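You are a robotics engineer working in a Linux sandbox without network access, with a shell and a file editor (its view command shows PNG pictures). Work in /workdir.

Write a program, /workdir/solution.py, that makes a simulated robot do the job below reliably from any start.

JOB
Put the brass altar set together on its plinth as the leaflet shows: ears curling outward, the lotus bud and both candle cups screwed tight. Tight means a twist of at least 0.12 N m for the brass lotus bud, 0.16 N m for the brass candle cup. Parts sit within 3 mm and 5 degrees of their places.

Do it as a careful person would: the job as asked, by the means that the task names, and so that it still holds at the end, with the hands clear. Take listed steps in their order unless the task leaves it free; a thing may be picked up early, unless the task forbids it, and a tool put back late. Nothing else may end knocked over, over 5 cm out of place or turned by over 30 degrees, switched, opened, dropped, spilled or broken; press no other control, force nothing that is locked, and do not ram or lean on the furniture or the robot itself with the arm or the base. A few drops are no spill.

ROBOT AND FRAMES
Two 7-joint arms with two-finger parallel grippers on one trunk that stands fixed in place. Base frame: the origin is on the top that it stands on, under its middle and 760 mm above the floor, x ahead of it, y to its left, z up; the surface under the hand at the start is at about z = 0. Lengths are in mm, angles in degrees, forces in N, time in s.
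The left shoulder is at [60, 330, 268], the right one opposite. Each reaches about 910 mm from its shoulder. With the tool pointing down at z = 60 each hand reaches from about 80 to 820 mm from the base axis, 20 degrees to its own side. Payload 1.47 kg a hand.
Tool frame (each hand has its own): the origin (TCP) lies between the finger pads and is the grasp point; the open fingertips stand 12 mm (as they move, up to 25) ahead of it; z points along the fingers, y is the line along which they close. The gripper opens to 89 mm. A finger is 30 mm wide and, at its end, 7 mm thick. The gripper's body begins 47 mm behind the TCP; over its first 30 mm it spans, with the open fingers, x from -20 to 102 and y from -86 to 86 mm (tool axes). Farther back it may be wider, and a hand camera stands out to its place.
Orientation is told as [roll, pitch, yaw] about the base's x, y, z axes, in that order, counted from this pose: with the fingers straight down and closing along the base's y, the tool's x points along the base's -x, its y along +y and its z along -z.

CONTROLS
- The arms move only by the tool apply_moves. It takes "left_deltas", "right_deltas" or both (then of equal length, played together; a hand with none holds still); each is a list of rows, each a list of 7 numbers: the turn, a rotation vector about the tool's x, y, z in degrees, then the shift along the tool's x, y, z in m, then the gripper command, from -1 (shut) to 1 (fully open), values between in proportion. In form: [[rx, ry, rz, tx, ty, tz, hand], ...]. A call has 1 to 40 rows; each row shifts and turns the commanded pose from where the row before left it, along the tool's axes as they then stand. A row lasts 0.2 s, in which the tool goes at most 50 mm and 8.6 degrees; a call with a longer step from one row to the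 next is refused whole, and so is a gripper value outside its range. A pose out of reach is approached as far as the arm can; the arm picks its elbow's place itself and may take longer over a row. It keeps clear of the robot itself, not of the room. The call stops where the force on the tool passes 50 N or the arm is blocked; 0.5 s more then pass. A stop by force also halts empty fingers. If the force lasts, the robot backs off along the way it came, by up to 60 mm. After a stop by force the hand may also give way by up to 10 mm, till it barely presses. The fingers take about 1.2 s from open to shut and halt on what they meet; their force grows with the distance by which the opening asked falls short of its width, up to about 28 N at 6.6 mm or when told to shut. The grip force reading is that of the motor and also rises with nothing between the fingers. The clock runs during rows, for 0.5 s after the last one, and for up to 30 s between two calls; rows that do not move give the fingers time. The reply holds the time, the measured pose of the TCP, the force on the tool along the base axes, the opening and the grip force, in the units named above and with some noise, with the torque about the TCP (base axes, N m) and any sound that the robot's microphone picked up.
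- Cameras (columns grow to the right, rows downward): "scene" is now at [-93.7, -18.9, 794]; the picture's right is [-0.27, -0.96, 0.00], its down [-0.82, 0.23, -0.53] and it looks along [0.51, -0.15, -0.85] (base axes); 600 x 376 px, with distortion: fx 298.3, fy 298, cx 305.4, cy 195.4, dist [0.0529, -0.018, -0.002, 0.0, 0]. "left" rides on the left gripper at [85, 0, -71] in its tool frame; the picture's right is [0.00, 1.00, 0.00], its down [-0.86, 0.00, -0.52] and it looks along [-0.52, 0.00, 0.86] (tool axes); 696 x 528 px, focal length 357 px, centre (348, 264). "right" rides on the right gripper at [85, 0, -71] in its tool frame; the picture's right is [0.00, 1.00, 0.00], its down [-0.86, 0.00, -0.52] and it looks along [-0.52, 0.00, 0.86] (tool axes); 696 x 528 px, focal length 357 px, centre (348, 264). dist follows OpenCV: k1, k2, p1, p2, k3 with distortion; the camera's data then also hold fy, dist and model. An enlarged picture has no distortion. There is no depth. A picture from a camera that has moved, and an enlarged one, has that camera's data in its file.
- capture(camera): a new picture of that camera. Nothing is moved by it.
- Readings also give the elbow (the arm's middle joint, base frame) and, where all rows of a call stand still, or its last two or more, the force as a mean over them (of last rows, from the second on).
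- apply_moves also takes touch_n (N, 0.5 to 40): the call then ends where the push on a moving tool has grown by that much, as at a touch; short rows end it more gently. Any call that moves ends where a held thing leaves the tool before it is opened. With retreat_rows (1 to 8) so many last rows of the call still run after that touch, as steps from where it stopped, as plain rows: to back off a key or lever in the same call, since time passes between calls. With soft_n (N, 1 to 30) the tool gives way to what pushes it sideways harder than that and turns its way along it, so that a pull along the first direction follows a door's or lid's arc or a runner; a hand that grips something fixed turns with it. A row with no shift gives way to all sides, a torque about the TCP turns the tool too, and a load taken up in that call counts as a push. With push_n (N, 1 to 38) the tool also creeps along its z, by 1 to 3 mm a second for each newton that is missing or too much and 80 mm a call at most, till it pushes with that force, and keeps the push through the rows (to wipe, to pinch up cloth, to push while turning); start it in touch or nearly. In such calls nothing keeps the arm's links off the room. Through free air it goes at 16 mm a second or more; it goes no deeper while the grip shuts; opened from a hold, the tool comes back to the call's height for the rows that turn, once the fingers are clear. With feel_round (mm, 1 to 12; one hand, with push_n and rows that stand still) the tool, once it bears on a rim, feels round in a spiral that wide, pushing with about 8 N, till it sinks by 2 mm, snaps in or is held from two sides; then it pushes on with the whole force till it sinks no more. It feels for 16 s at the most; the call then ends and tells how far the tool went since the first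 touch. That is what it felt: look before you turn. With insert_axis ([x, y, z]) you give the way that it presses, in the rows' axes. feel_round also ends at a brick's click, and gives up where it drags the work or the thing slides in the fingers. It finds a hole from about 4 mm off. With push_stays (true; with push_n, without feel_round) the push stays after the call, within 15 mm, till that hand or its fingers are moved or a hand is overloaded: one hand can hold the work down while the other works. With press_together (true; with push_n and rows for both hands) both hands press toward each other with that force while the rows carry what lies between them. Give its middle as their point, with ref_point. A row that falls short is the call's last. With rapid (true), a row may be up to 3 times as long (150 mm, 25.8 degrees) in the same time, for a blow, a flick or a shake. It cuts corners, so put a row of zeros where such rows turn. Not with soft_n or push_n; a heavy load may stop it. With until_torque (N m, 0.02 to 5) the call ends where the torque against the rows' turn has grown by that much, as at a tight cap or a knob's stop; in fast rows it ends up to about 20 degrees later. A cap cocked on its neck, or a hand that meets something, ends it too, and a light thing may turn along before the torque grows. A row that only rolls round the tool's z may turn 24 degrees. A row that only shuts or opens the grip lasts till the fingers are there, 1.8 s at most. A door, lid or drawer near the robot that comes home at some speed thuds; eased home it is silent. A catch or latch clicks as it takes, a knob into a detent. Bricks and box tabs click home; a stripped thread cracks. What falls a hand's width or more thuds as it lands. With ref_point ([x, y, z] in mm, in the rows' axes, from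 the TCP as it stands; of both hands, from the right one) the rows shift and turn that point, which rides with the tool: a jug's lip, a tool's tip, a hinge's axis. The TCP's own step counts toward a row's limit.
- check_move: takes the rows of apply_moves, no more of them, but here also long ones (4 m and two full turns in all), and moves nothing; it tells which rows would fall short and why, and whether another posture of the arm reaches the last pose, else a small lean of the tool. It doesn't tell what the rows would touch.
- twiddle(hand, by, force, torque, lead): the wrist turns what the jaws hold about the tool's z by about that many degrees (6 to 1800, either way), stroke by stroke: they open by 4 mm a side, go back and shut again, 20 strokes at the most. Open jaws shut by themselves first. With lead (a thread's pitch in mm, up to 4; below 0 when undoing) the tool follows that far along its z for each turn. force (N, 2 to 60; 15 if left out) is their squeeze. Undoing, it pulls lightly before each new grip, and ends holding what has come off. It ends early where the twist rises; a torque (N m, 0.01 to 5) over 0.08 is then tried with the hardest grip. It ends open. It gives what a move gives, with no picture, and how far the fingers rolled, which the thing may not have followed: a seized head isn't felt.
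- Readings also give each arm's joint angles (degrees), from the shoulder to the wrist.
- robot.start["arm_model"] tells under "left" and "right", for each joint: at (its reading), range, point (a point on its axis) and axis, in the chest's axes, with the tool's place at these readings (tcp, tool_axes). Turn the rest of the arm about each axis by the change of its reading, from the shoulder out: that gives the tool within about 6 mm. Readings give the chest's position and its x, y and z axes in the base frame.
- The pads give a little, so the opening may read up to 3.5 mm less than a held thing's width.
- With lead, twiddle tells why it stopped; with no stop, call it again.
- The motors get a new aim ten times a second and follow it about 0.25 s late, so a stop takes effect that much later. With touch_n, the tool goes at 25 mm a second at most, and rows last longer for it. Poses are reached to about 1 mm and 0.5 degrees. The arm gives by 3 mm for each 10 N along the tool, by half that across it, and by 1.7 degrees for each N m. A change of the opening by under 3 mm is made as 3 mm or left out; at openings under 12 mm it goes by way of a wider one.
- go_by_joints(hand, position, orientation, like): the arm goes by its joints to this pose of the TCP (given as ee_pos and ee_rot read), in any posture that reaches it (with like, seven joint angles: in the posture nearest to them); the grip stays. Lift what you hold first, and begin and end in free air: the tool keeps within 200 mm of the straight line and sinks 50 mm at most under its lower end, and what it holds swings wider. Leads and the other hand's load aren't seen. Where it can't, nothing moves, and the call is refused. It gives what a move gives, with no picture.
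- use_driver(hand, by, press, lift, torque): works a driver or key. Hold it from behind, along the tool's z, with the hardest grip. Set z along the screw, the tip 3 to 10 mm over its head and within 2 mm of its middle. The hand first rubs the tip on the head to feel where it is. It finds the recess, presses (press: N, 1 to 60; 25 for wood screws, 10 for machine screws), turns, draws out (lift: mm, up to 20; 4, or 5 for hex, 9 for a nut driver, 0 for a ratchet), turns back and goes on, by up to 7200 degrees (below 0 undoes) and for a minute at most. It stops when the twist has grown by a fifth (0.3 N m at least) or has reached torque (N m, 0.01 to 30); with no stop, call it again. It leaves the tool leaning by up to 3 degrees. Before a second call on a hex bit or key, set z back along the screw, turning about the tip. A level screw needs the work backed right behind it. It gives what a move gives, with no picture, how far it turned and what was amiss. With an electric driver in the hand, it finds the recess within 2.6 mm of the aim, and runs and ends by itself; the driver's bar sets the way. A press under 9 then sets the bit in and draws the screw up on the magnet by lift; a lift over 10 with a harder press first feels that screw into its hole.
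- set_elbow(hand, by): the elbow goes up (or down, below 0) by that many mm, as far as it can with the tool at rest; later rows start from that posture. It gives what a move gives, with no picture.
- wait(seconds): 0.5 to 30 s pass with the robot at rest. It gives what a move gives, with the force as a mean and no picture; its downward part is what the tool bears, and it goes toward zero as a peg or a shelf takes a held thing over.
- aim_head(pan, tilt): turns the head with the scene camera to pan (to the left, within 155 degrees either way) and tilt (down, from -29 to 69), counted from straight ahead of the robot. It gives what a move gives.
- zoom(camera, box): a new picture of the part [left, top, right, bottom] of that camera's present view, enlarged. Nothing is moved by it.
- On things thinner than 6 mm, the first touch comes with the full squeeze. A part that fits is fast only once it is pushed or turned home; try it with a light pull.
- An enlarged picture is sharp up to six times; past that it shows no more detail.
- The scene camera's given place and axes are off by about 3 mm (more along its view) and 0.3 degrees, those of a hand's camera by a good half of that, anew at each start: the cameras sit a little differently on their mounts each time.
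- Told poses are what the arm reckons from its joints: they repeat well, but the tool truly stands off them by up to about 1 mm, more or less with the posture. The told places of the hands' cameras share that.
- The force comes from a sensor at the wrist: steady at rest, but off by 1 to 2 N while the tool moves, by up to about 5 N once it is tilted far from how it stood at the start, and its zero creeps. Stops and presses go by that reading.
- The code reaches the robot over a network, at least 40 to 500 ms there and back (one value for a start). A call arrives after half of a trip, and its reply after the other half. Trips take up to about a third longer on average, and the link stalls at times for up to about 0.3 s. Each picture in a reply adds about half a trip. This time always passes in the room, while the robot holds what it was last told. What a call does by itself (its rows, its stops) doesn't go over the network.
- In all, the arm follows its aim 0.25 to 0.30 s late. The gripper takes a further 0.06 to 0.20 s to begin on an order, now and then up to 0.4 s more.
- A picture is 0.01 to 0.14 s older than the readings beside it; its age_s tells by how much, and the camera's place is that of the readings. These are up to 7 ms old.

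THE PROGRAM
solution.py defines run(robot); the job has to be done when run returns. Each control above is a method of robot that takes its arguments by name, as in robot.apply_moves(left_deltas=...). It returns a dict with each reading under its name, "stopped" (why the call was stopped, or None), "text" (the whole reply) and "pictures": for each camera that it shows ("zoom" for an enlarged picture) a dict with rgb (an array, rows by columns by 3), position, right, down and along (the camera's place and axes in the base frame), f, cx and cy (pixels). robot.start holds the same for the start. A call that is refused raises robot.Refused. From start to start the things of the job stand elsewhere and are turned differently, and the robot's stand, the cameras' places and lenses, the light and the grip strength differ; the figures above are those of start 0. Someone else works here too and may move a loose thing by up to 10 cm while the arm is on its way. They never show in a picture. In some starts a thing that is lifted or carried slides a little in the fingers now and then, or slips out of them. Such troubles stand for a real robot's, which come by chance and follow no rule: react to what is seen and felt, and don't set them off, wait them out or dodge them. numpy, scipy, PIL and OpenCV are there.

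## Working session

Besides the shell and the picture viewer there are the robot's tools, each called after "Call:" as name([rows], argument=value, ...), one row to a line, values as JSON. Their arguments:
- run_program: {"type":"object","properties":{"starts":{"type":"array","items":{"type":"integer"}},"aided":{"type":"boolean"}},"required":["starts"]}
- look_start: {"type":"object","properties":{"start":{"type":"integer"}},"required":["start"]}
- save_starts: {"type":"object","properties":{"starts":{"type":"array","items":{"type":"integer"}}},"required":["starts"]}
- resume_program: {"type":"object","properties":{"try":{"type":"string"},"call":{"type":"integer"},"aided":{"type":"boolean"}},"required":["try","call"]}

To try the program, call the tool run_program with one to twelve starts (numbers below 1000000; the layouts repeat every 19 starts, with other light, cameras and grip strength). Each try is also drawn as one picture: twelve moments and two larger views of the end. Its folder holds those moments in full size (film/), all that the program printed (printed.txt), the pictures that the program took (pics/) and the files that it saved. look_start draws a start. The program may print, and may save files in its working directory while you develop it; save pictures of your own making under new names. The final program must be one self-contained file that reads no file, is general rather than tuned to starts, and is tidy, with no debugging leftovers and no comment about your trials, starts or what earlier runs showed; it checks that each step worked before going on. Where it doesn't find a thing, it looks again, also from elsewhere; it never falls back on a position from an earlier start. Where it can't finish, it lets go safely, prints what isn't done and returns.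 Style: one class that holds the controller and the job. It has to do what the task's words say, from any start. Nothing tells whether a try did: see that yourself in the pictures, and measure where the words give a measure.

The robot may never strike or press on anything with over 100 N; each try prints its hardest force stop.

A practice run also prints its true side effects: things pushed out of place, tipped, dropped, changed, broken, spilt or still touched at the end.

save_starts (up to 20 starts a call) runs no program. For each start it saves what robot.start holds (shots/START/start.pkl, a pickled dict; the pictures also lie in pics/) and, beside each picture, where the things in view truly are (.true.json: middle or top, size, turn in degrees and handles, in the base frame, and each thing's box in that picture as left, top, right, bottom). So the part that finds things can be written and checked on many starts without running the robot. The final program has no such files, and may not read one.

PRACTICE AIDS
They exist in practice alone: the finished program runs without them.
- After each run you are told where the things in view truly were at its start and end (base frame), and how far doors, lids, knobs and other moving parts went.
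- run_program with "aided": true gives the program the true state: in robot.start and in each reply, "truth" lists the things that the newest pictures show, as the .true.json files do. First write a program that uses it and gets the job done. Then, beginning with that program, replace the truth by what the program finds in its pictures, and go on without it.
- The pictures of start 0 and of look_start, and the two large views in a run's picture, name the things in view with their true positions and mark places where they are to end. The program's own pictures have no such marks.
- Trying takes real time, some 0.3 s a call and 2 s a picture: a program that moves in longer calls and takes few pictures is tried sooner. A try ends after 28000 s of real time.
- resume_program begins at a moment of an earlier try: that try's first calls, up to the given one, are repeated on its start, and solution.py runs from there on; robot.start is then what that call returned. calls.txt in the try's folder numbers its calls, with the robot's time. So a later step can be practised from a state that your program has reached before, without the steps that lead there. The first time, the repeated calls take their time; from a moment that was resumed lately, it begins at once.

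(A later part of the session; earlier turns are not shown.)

Call:
run_program(starts=[166,168,170,171,172,173,175,177,184,193])

```text
start 166: the program ran to its end; ended at 1213 s after 610 calls; force stops 0; side effects: none; picture: runs/063_start166/film.png
truly, at the start (base frame, mm): rosewood plinth middle [386.0, -106.0, 16.0], turned -49.0 degrees; brass censer middle [233.0, -131.0, 47.0], turned 122.0 degrees; brass ear middle [195.0, 92.0, 44.0], turned -28.0 degrees; brass ear middle [252.0, 61.0, 44.0], turned -28.0 degrees; censer lid middle [194.0, -420.0, 23.0], turned 115.0 degrees; brass candlestick middle [399.0, -303.0, 62.0], turned -62.0 degrees; brass drip pan middle [525.0, -296.0, 8.0], turned -45.0 degrees; brass candlestick middle [367.0, -424.0, 62.0], turned -155.0 degrees; brass drip pan middle [566.0, -412.0, 8.0], turned -78.0 degrees; brass lotus bud middle [234.0, -281.0, 13.0], turned 23.0 degrees; brass candle cup middle [468.0, -363.0, 13.0], turned -115.0 degrees; brass candle cup middle [498.0, -483.0, 13.0], turned 173.0 degrees; altar set leaflet middle [544.0, 76.0, 133.0], turned -47.0 degrees; blue plug middle [565.0, -532.0, 7.0], turned -49.0 degrees; slotted block middle [220.0, 78.0, 11.0], turned -28.0 degrees; yellow plug middle [591.0, -563.0, 7.0], turned -49.0 degrees
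truly, at the end (base frame, mm): rosewood plinth middle [387.0, -105.0, 16.0], turned -49.0 degrees; brass censer middle [388.0, -105.0, 72.0], turned 130.0 degrees; brass ear middle [432.0, -157.0, 113.0], turned -49.0 degrees; brass ear middle [344.0, -53.0, 113.0], turned 130.0 degrees; censer lid middle [388.0, -106.0, 134.0], turned 16.0 degrees; brass candlestick middle [465.0, -195.0, 87.0], turned 2.0 degrees; brass drip pan middle [308.0, -14.0, 137.0], turned -172.0 degrees; brass candlestick middle [308.0, -14.0, 87.0], turned -103.0 degrees; brass drip pan middle [465.0, -195.0, 137.0], turned 165.0 degrees; brass lotus bud middle [388.0, -106.0, 165.0], turned -29.0 degrees; brass candle cup middle [465.0, -195.0, 155.0], turned -26.0 degrees; brass candle cup middle [308.0, -14.0, 155.0], turned -26.0 degrees
The altar set is put together.

start 168: the program ran to its end; ended at 1220 s after 599 calls; force stops 0; side effects: none; picture: runs/063_start168/film.png
truly, at the start (base frame, mm): rosewood plinth middle [345.0, -177.0, 16.0], turned -43.0 degrees; brass censer middle [261.0, -269.0, 47.0], turned -43.0 degrees; brass ear middle [147.0, 44.0, 44.0], turned -54.0 degrees; brass ear middle [185.0, -8.0, 44.0], turned -54.0 degrees; censer lid middle [200.0, -409.0, 23.0], turned -157.0 degrees; brass candlestick middle [345.0, -354.0, 62.0], turned -46.0 degrees; brass drip pan middle [456.0, -381.0, 8.0], turned -45.0 degrees; brass candlestick middle [300.0, -461.0, 62.0], turned 71.0 degrees; brass drip pan middle [538.0, -463.0, 8.0], turned -69.0 degrees; brass lotus bud middle [155.0, -219.0, 13.0], turned 155.0 degrees; brass candle cup middle [394.0, -424.0, 13.0], turned -35.0 degrees; brass candle cup middle [447.0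, -510.0, 13.0], turned -8.0 degrees; altar set leaflet middle [461.0, 49.0, 133.0], turned -33.0 degrees; slotted block middle [164.0, 21.0, 11.0], turned -54.0 degrees; blue plug middle [579.0, -564.0, 7.0], turned -41.0 degrees; yellow plug middle [609.0, -591.0, 7.0], turned -41.0 degrees
truly, at the end (base frame, mm): rosewood plinth middle [347.0, -176.0, 16.0], turned -44.0 degrees; brass censer middle [347.0, -176.0, 72.0], turned -44.0 degrees; brass ear middle [299.0, -130.0, 113.0], turned 137.0 degrees; brass ear middle [396.0, -223.0, 113.0], turned -44.0 degrees; censer lid middle [348.0, -176.0, 134.0], turned 47.0 degrees; brass candlestick middle [434.0, -258.0, 87.0], turned 27.0 degrees; brass drip pan middle [260.0, -93.0, 137.0], turned 92.0 degrees; brass candlestick middle [259.0, -93.0, 87.0], turned -152.0 degrees; brass drip pan middle [434.0, -258.0, 137.0], turned 65.0 degrees; brass lotus bud middle [348.0, -176.0, 165.0], turned 111.0 degrees; brass candle cup middle [434.0, -258.0, 155.0], turned 26.0 degrees; brass candle cup middle [259.0, -93.0, 155.0], turned 58.0 degrees
The altar set is put together.

start 170: the program ran to its end; ended at 1198 s after 630 calls; force stops 0; side effects: none; picture: runs/063_start170/film.png
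truly, at the start (base frame, mm): rosewood plinth middle [352.0, -479.0, 16.0], turned 136.0 degrees; brass censer middle [427.0, -376.0, 47.0], turned 141.0 degrees; brass ear middle [642.0, -635.0, 44.0], turned 151.0 degrees; brass ear middle [585.0, -604.0, 44.0], turned 151.0 degrees; censer lid middle [288.0, -223.0, 23.0], turned -18.0 degrees; brass candlestick middle [544.0, -468.0, 62.0], turned -169.0 degrees; brass drip pan middle [209.0, -313.0, 8.0], turned 137.0 degrees; brass candlestick middle [550.0, -162.0, 62.0], turned -92.0 degrees; brass drip pan middle [183.0, -204.0, 8.0], turned -49.0 degrees; brass lotus bud middle [485.0, -261.0, 13.0], turned 149.0 degrees; brass candle cup middle [407.0, -134.0, 13.0], turned -68.0 degrees; brass candle cup middle [245.0, -126.0, 13.0], turned -128.0 degrees; altar set leaflet middle [232.0, -644.0, 133.0], turned 140.0 degrees; slotted block middle [617.0, -622.0, 11.0], turned 151.0 degrees; blue plug middle [136.0, -70.0, 7.0], turned 136.0 degrees; yellow plug middle [107.0, -43.0, 7.0], turned 136.0 degrees
truly, at the end (base frame, mm): rosewood plinth middle [353.0, -479.0, 16.0], turned 136.0 degrees; brass censer middle [354.0, -479.0, 72.0], turned 136.0 degrees; brass ear middle [403.0, -526.0, 113.0], turned -44.0 degrees; brass ear middle [305.0, -432.0, 113.0], turned 136.0 degrees; censer lid middle [353.0, -479.0, 134.0], turned 98.0 degrees; brass candlestick middle [440.0, -562.0, 87.0], turned -84.0 degrees; brass drip pan middle [441.0, -562.0, 137.0], turned -168.0 degrees; brass candlestick middle [267.0, -395.0, 87.0], turned -20.0 degrees; brass drip pan middle [267.0, -395.0, 137.0], turned 83.0 degrees; brass lotus bud middle [353.0, -479.0, 165.0], turned -73.0 degrees; brass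 candle cup middle [267.0, -395.0, 155.0], turned 54.0 degrees; brass candle cup middle [440.0, -562.0, 155.0], turned -158.0 degrees; altar set leaflet middle [232.0, -644.0, 133.0], turned 140.0 degrees
The altar set is put together.

start 171: the program ran to its end; ended at 1180 s after 588 calls; force stops 0; side effects: none; picture: runs/063_start171/film.png
truly, at the start (base frame, mm): rosewood plinth middle [400.0, -109.0, 16.0], turned -43.0 degrees; brass censer middle [223.0, -115.0, 47.0], turned 137.0 degrees; brass ear middle [202.0, 104.0, 44.0], turned -60.0 degrees; brass ear middle [235.0, 48.0, 44.0], turned -60.0 degrees; censer lid middle [511.0, -354.0, 23.0], turned 173.0 degrees; brass candlestick middle [199.0, -425.0, 62.0], turned 145.0 degrees; brass drip pan middle [323.0, -274.0, 8.0], turned 128.0 degrees; brass candlestick middle [395.0, -435.0, 62.0], turned 143.0 degrees; brass drip pan middle [621.0, -409.0, 8.0], turned -21.0 degrees; brass lotus bud middle [411.0, -250.0, 13.0], turned 116.0 degrees; brass candle cup middle [302.0, -445.0, 13.0], turned -12.0 degrees; brass candle cup middle [535.0, -472.0, 13.0], turned 45.0 degrees; altar set leaflet middle [552.0, 87.0, 133.0], turned -42.0 degrees; slotted block middle [217.0, 79.0, 11.0], turned -60.0 degrees
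truly, at the end (base frame, mm): rosewood plinth middle [401.0, -108.0, 16.0], turned -43.0 degrees; brass censer middle [402.0, -108.0, 72.0], turned 137.0 degrees; brass ear middle [353.0, -62.0, 113.0], turned 138.0 degrees; brass ear middle [451.0, -154.0, 113.0], turned -44.0 degrees; censer lid middle [401.0, -108.0, 134.0], turned 152.0 degrees; brass candlestick middle [489.0, -189.0, 87.0], turned -116.0 degrees; brass drip pan middle [489.0, -188.0, 137.0], turned -74.0 degrees; brass candlestick middle [312.0, -26.0, 87.0], turned -142.0 degrees; brass drip pan middle [312.0, -25.0, 137.0], turned 113.0 degrees; brass lotus bud middle [401.0, -108.0, 165.0], turned 127.0 degrees; brass candle cup middle [312.0, -26.0, 155.0], turned -175.0 degrees; brass candle cup middle [489.0, -189.0, 155.0], turned 27.0 degrees
The altar set is put together.

start 172: the program ran to its end; ended at 1201 s after 605 calls; force stops 0; side effects: none; picture: runs/063_start172/film.png
truly, at the start (base frame, mm): rosewood plinth middle [362.0, -110.0, 16.0], turned -40.0 degrees; brass censer middle [250.0, -184.0, 47.0], turned -38.0 degrees; brass ear middle [133.0, 74.0, 44.0], turned -36.0 degrees; brass ear middle [186.0, 36.0, 44.0], turned -36.0 degrees; censer lid middle [395.0, -362.0, 23.0], turned 106.0 degrees; brass candlestick middle [230.0, -359.0, 62.0], turned 2.0 degrees; brass drip pan middle [507.0, -275.0, 8.0], turned -41.0 degrees; brass candlestick middle [322.0, -281.0, 62.0], turned 154.0 degrees; brass drip pan middle [501.0, -442.0, 8.0], turned -11.0 degrees; brass lotus bud middle [155.0, -122.0, 13.0], turned 179.0 degrees; brass candle cup middle [311.0, -438.0, 13.0], turned 23.0 degrees; brass candle cup middle [584.0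, -373.0, 13.0], turned -119.0 degrees; altar set leaflet middle [474.0, 64.0, 133.0], turned -37.0 degrees; blue plug middle [607.0, -503.0, 7.0], turned -40.0 degrees; slotted block middle [157.0, 57.0, 11.0], turned -36.0 degrees; yellow plug middle [638.0, -528.0, 7.0], turned -40.0 degrees
truly, at the end (base frame, mm): rosewood plinth middle [363.0, -110.0, 16.0], turned -40.0 degrees; brass censer middle [364.0, -109.0, 72.0], turned -41.0 degrees; brass ear middle [312.0, -65.0, 113.0], turned 139.0 degrees; brass ear middle [415.0, -154.0, 113.0], turned -41.0 degrees; censer lid middle [364.0, -109.0, 134.0], turned 168.0 degrees; brass candlestick middle [455.0, -186.0, 87.0], turned 85.0 degrees; brass drip pan middle [455.0, -185.0, 137.0], turned 42.0 degrees; brass candlestick middle [270.0, -32.0, 87.0], turned -124.0 degrees; brass drip pan middle [270.0, -31.0, 137.0], turned 71.0 degrees; brass lotus bud middle [364.0, -109.0, 165.0], turned 18.0 degrees; brass candle cup middle [270.0, -32.0, 155.0], turned 88.0 degrees; brass candle cup middle [455.0, -186.0, 155.0], turned 66.0 degrees
The altar set is put together.

start 173: the program ran to its end; ended at 1199 s after 586 calls; force stops 0; side effects: none; picture: runs/063_start173/film.png
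truly, at the start (base frame, mm): rosewood plinth middle [400.0, -102.0, 16.0], turned -45.0 degrees; brass censer middle [348.0, -235.0, 47.0], turned -40.0 degrees; brass ear middle [127.0, 81.0, 44.0], turned -27.0 degrees; brass ear middle [185.0, 51.0, 44.0], turned -27.0 degrees; censer lid middle [256.0, -286.0, 23.0], turned 51.0 degrees; brass candlestick middle [214.0, -64.0, 62.0], turned -95.0 degrees; brass drip pan middle [498.0, -309.0, 8.0], turned -37.0 degrees; brass drip pan middle [566.0, -418.0, 8.0], turned 93.0 degrees; brass lotus bud middle [342.0, -358.0, 13.0], turned 47.0 degrees; brass candle cup middle [415.0, -374.0, 13.0], turned 62.0 degrees; brass candle cup middle [455.0, -434.0, 13.0], turned -168.0 degrees; altar set leaflet middle [539.0, 79.0, 133.0], turned -52.0 degrees; blue plug middle [597.0, -503.0, 7.0], turned -45.0 degrees; yellow plug middle [625.0, -531.0, 7.0], turned -45.0 degrees; green plug middle [653.0, -560.0, 7.0], turned -45.0 degrees; left party speaker middle [813.0, -411.0, 87.0], turned -45.0 degrees
truly, at the end (base frame, mm): rosewood plinth middle [401.0, -101.0, 16.0], turned -45.0 degrees; brass censer middle [402.0, -102.0, 72.0], turned -46.0 degrees; brass ear middle [449.0, -150.0, 113.0], turned -46.0 degrees; brass ear middle [355.0, -53.0, 113.0], turned 134.0 degrees; censer lid middle [401.0, -102.0, 134.0], turned 151.0 degrees; brass candlestick middle [316.0, -15.0, 87.0], turned -39.0 degrees; brass drip pan middle [316.0, -15.0, 137.0], turned 49.0 degrees; brass candlestick middle [485.0, -186.0, 87.0], turned -53.0 degrees; brass drip pan middle [485.0, -186.0, 137.0], turned 4.0 degrees; brass lotus bud middle [401.0, -102.0, 165.0], turned -64.0 degrees; brass candle cup middle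 [485.0, -186.0, 155.0], turned 42.0 degrees; brass candle cup middle [316.0, -15.0, 155.0], turned -34.0 degrees
The altar set is put together.

start 175: the program ran to its end; ended at 1303 s after 612 calls; force stops 0; side effects: none; picture: runs/063_start175/film.png
truly, at the start (base frame, mm): rosewood plinth middle [371.0, -68.0, 16.0], turned -50.0 degrees; brass censer middle [269.0, -131.0, 47.0], turned -43.0 degrees; brass ear middle [199.0, 183.0, 44.0], turned -50.0 degrees; brass ear middle [240.0, 133.0, 44.0], turned -50.0 degrees; censer lid middle [198.0, -268.0, 23.0], turned -145.0 degrees; brass candlestick middle [174.0, 66.0, 62.0], turned 39.0 degrees; brass drip pan middle [358.0, -294.0, 8.0], turned 156.0 degrees; brass candlestick middle [238.0, -359.0, 62.0], turned 169.0 degrees; brass drip pan middle [420.0, -380.0, 8.0], turned -144.0 degrees; brass lotus bud middle [467.0, -306.0, 13.0], turned -38.0 degrees; brass candle cup middle [261.0, -461.0, 13.0], turned 107.0 degrees; brass candle cup middle [573.0, -405.0, 13.0], turned -61.0 degrees; altar set leaflet middle [510.0, 134.0, 133.0], turned -69.0 degrees; slotted block middle [217.0, 161.0, 11.0], turned -50.0 degrees; blue plug middle [539.0, -499.0, 7.0], turned -50.0 degrees; yellow plug middle [564.0, -530.0, 7.0], turned -50.0 degrees
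truly, at the end (base frame, mm): rosewood plinth middle [372.0, -68.0, 16.0], turned -50.0 degrees; brass censer middle [372.0, -67.0, 72.0], turned -51.0 degrees; brass ear middle [414.0, -120.0, 113.0], turned -52.0 degrees; brass ear middle [330.0, -14.0, 113.0], turned 129.0 degrees; censer lid middle [371.0, -68.0, 134.0], turned -55.0 degrees; brass candlestick middle [295.0, 25.0, 87.0], turned 94.0 degrees; brass drip pan middle [448.0, -159.0, 137.0], turned -177.0 degrees; brass candlestick middle [448.0, -159.0, 87.0], turned -134.0 degrees; brass drip pan middle [294.0, 26.0, 137.0], turned -103.0 degrees; brass lotus bud middle [371.0, -68.0, 165.0], turned 144.0 degrees; brass candle cup middle [295.0, 25.0, 155.0], turned 135.0 degrees; brass candle cup middle [448.0, -159.0, 155.0], turned -21.0 degrees
The altar set is put together.

start 177: the program ran to its end; ended at 1218 s after 627 calls; force stops 0; side effects: none; picture: runs/063_start177/film.png
truly, at the start (base frame, mm): rosewood plinth middle [347.0, -500.0, 16.0], turned 132.0 degrees; brass censer middle [442.0, -409.0, 47.0], turned 132.0 degrees; brass ear middle [568.0, -667.0, 44.0], turned 160.0 degrees; brass ear middle [507.0, -644.0, 44.0], turned 160.0 degrees; censer lid middle [513.0, -347.0, 23.0], turned 131.0 degrees; brass candlestick middle [344.0, -319.0, 62.0], turned 128.0 degrees; brass drip pan middle [279.0, -228.0, 8.0], turned -3.0 degrees; brass candlestick middle [415.0, -145.0, 62.0], turned 133.0 degrees; brass drip pan middle [131.0, -237.0, 8.0], turned 131.0 degrees; brass lotus bud middle [494.0, -192.0, 13.0], turned -8.0 degrees; brass candle cup middle [417.0, -280.0, 13.0], turned -128.0 degrees; brass candle cup middle [174.0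, -133.0, 13.0], turned -114.0 degrees; slotted block middle [541.0, -657.0, 11.0], turned 160.0 degrees; altar set leaflet middle [162.0, -662.0, 133.0], turned 141.0 degrees; blue plug middle [152.0, -66.0, 7.0], turned 131.0 degrees; yellow plug middle [126.0, -35.0, 7.0], turned 131.0 degrees
truly, at the end (base frame, mm): rosewood plinth middle [348.0, -500.0, 16.0], turned 131.0 degrees; brass censer middle [348.0, -500.0, 72.0], turned 131.0 degrees; brass ear middle [392.0, -552.0, 113.0], turned -50.0 degrees; brass ear middle [305.0, -449.0, 113.0], turned 131.0 degrees; censer lid middle [348.0, -501.0, 134.0], turned 167.0 degrees; brass candlestick middle [428.0, -590.0, 87.0], turned -157.0 degrees; brass drip pan middle [270.0, -410.0, 137.0], turned 56.0 degrees; brass candlestick middle [269.0, -410.0, 87.0], turned -138.0 degrees; brass drip pan middle [428.0, -591.0, 137.0], turned 162.0 degrees; brass lotus bud middle [348.0, -501.0, 165.0], turned -39.0 degrees; brass candle cup middle [269.0, -410.0, 155.0], turned -108.0 degrees; brass candle cup middle [428.0, -590.0, 155.0], turned -110.0 degrees; altar set leaflet middle [162.0, -662.0, 133.0], turned 141.0 degrees
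Trouble: the pan slipped out of the fingers.
The altar set is put together.

start 184: the program ran to its end; ended at 1279 s after 633 calls; force stops 0; side effects: none; picture: runs/063_start184/film.png
truly, at the start (base frame, mm): rosewood plinth middle [333.0, -173.0, 16.0], turned -40.0 degrees; brass censer middle [251.0, -278.0, 47.0], turned -41.0 degrees; brass ear middle [121.0, 27.0, 44.0], turned -44.0 degrees; brass ear middle [168.0, -18.0, 44.0], turned -44.0 degrees; censer lid middle [250.0, -439.0, 23.0], turned -138.0 degrees; brass candlestick middle [74.0, -119.0, 62.0], turned -56.0 degrees; brass drip pan middle [473.0, -347.0, 8.0], turned -36.0 degrees; brass candlestick middle [332.0, -521.0, 62.0], turned 155.0 degrees; brass drip pan middle [486.0, -473.0, 8.0], turned -114.0 degrees; brass candle cup middle [333.0, -386.0, 13.0], turned 76.0 degrees; brass candle cup middle [588.0, -456.0, 13.0], turned 7.0 degrees; altar set leaflet middle [410.0, 24.0, 133.0], turned -38.0 degrees; slotted block middle [141.0, 7.0, 11.0], turned -44.0 degrees; blue plug middle [575.0, -567.0, 7.0], turned -40.0 degrees
truly, at the end (base frame, mm): rosewood plinth middle [334.0, -173.0, 16.0], turned -40.0 degrees; brass censer middle [335.0, -173.0, 72.0], turned -40.0 degrees; brass ear middle [283.0, -129.0, 113.0], turned 140.0 degrees; brass ear middle [386.0, -216.0, 113.0], turned -41.0 degrees; censer lid middle [335.0, -173.0, 134.0], turned -129.0 degrees; brass candlestick middle [425.0, -249.0, 87.0], turned 31.0 degrees; brass drip pan middle [424.0, -249.0, 137.0], turned 97.0 degrees; brass candlestick middle [241.0, -95.0, 87.0], turned -65.0 degrees; brass drip pan middle [241.0, -94.0, 137.0], turned 41.0 degrees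; brass lotus bud middle [335.0, -173.0, 165.0], turned 39.0 degrees; brass candle cup middle [241.0, -95.0, 155.0], turned 7.0 degrees; brass candle cup middle [425.0, -249.0, 155.0], turned -132.0 degrees
The altar set is put together.

start 193: the program ran to its end; ended at 1301 s after 626 calls; force stops 0; side effects: none; picture: runs/063_start193/film.png
truly, at the start (base frame, mm): rosewood plinth middle [305.0, -165.0, 16.0], turned -48.0 degrees; brass censer middle [193.0, -211.0, 47.0], turned -50.0 degrees; brass ear middle [117.0, 48.0, 44.0], turned -61.0 degrees; brass ear middle [149.0, -9.0, 44.0], turned -61.0 degrees; censer lid middle [88.0, -95.0, 23.0], turned 115.0 degrees; brass candlestick middle [200.0, -371.0, 62.0], turned 158.0 degrees; brass drip pan middle [430.0, -385.0, 8.0], turned -53.0 degrees; brass candlestick middle [113.0, -428.0, 62.0], turned -178.0 degrees; brass drip pan middle [469.0, -486.0, 8.0], turned 31.0 degrees; brass lotus bud middle [253.0, -431.0, 13.0], turned 36.0 degrees; brass candle cup middle [317.0, -318.0, 13.0], turned -154.0 degrees; brass candle cup middle [417.0, -566.0, 13.0], turned -55.0 degrees; altar set leaflet middle [439.0, -15.0, 133.0], turned -43.0 degrees
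truly, at the end (base frame, mm): rosewood plinth middle [306.0, -164.0, 16.0], turned -48.0 degrees; brass censer middle [307.0, -165.0, 72.0], turned -49.0 degrees; brass ear middle [263.0, -114.0, 113.0], turned 131.0 degrees; brass ear middle [352.0, -215.0, 113.0], turned -48.0 degrees; censer lid middle [306.0, -165.0, 134.0], turned 84.0 degrees; brass candlestick middle [387.0, -253.0, 87.0], turned -151.0 degrees; brass drip pan middle [225.0, -75.0, 137.0], turned 128.0 degrees; brass candlestick middle [226.0, -76.0, 87.0], turned -117.0 degrees; brass drip pan middle [386.0, -252.0, 137.0], turned -113.0 degrees; brass lotus bud middle [306.0, -165.0, 165.0], turned -42.0 degrees; brass candle cup middle [387.0, -253.0, 155.0], turned -69.0 degrees; brass candle cup middle [226.0, -76.0, 155.0], turned 9.0 degrees
The altar set is put together.
```

```bash
cd /workdir && cmp solution.py runs/063_start193/solution.py && echo "final file = file that was run" && python3 - <<'EOF'
import cv2,glob,numpy as np
ims=[]
for f in sorted(glob.glob('runs/063*/film.png')):
    im=cv2.resize(cv2.imread(f)[600:],None,fx=.62,fy=.62,interpolation=cv2.INTER_AREA); cv2.putText(im,f.split('start')[1][:3],(5,22),0,.7,(0,0,255),2); ims.append(im)
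cv2.imwrite('tmp/ends063.png',np.vstack([np.hstack(ims[i:i+2]) for i in range(0,10,2)]))
EOF
awk '$4=="capture"{printf "%s@%s ", $1,$2}' runs/063_start177/calls.txt
```

```text
final file = file that was run
6@16.6 8@18.2 12@30.2 14@31.9 16@34.2 18@35.7 20@37.2 22@38.7 24@41.1 26@43.3 28@46.2 339@657.8 341@660.2 345@672.3 347@674.7 349@676.2 351@678.5 353@680.0 355@681.7 357@684.6 359@686.8 391@748.9 
```

View /workdir/tmp/ends063.png

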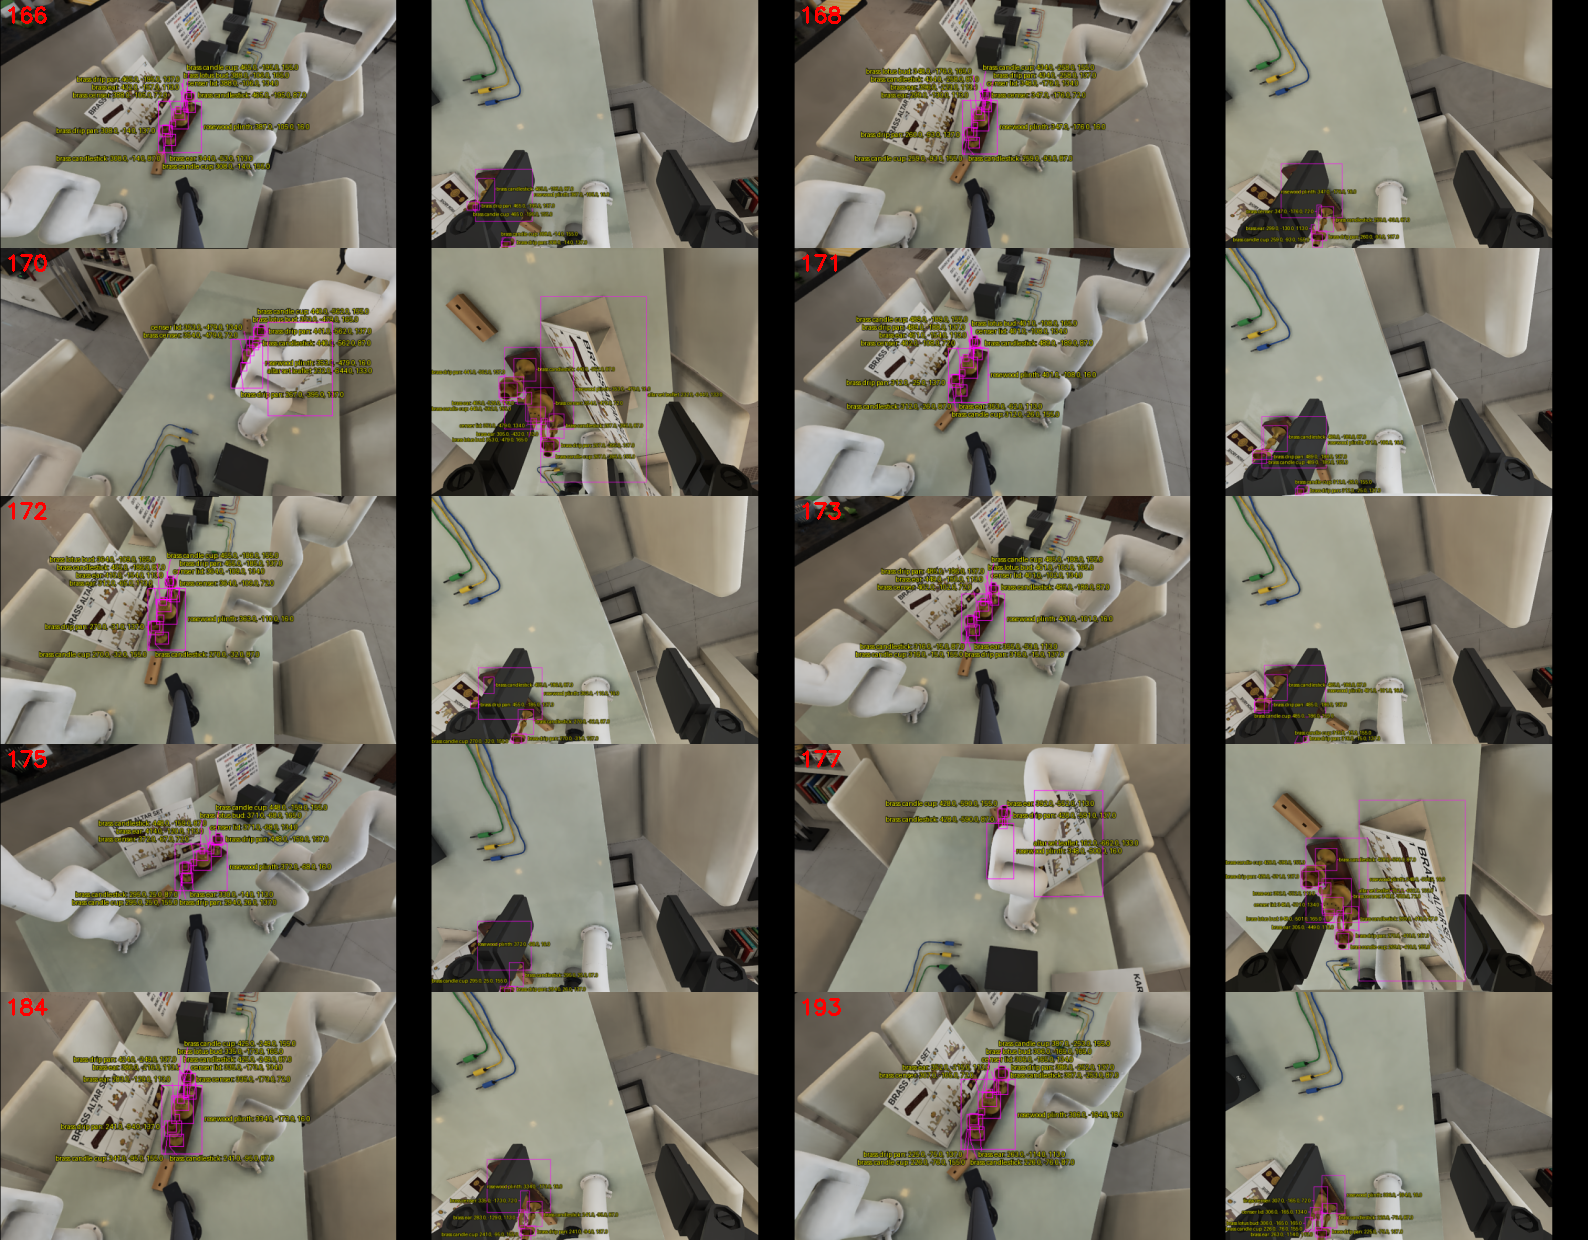

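View /workdir/runs/063_start177/film.png

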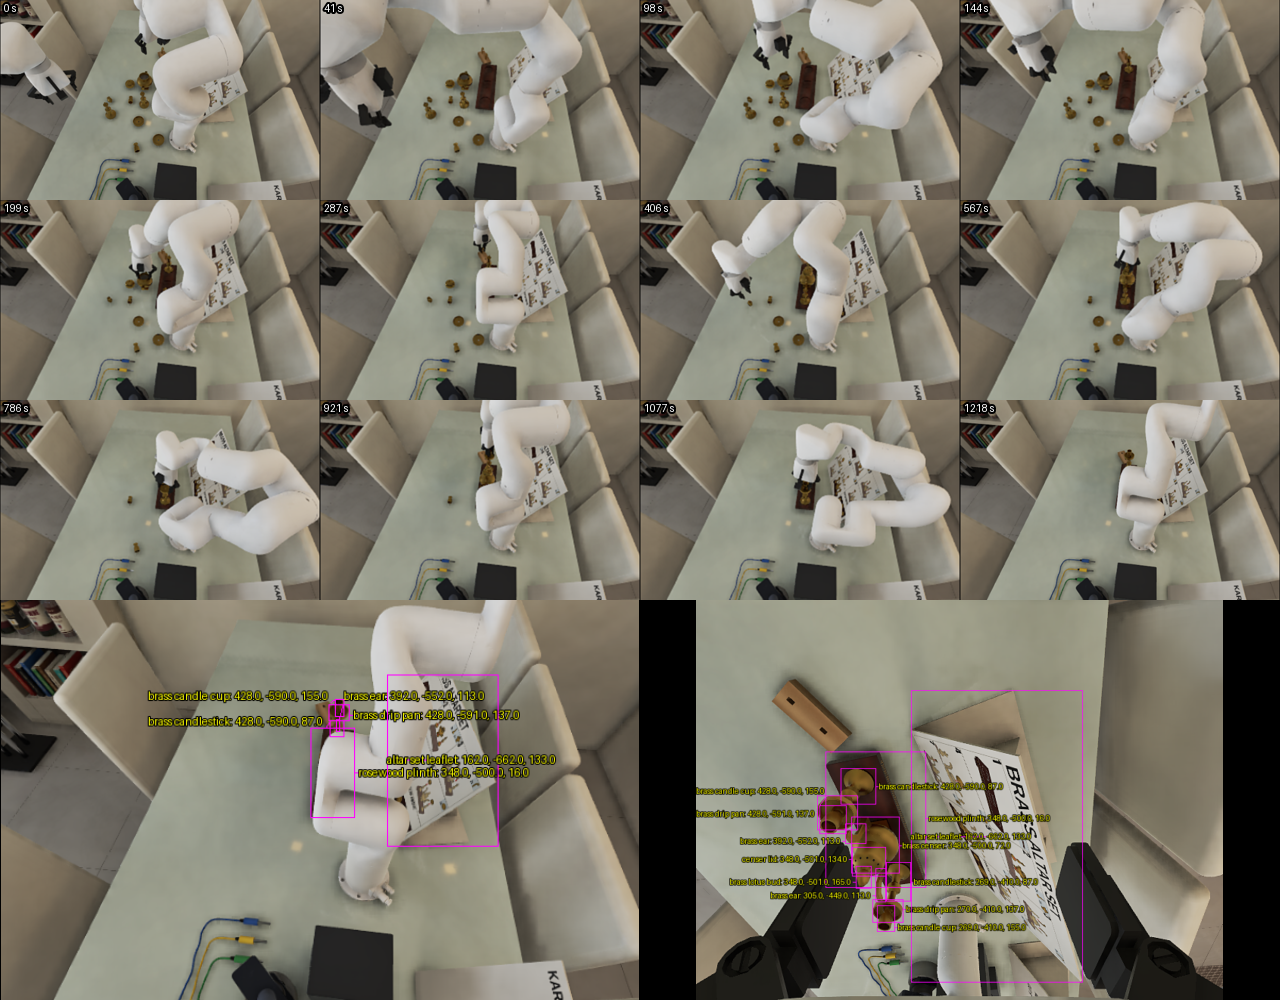

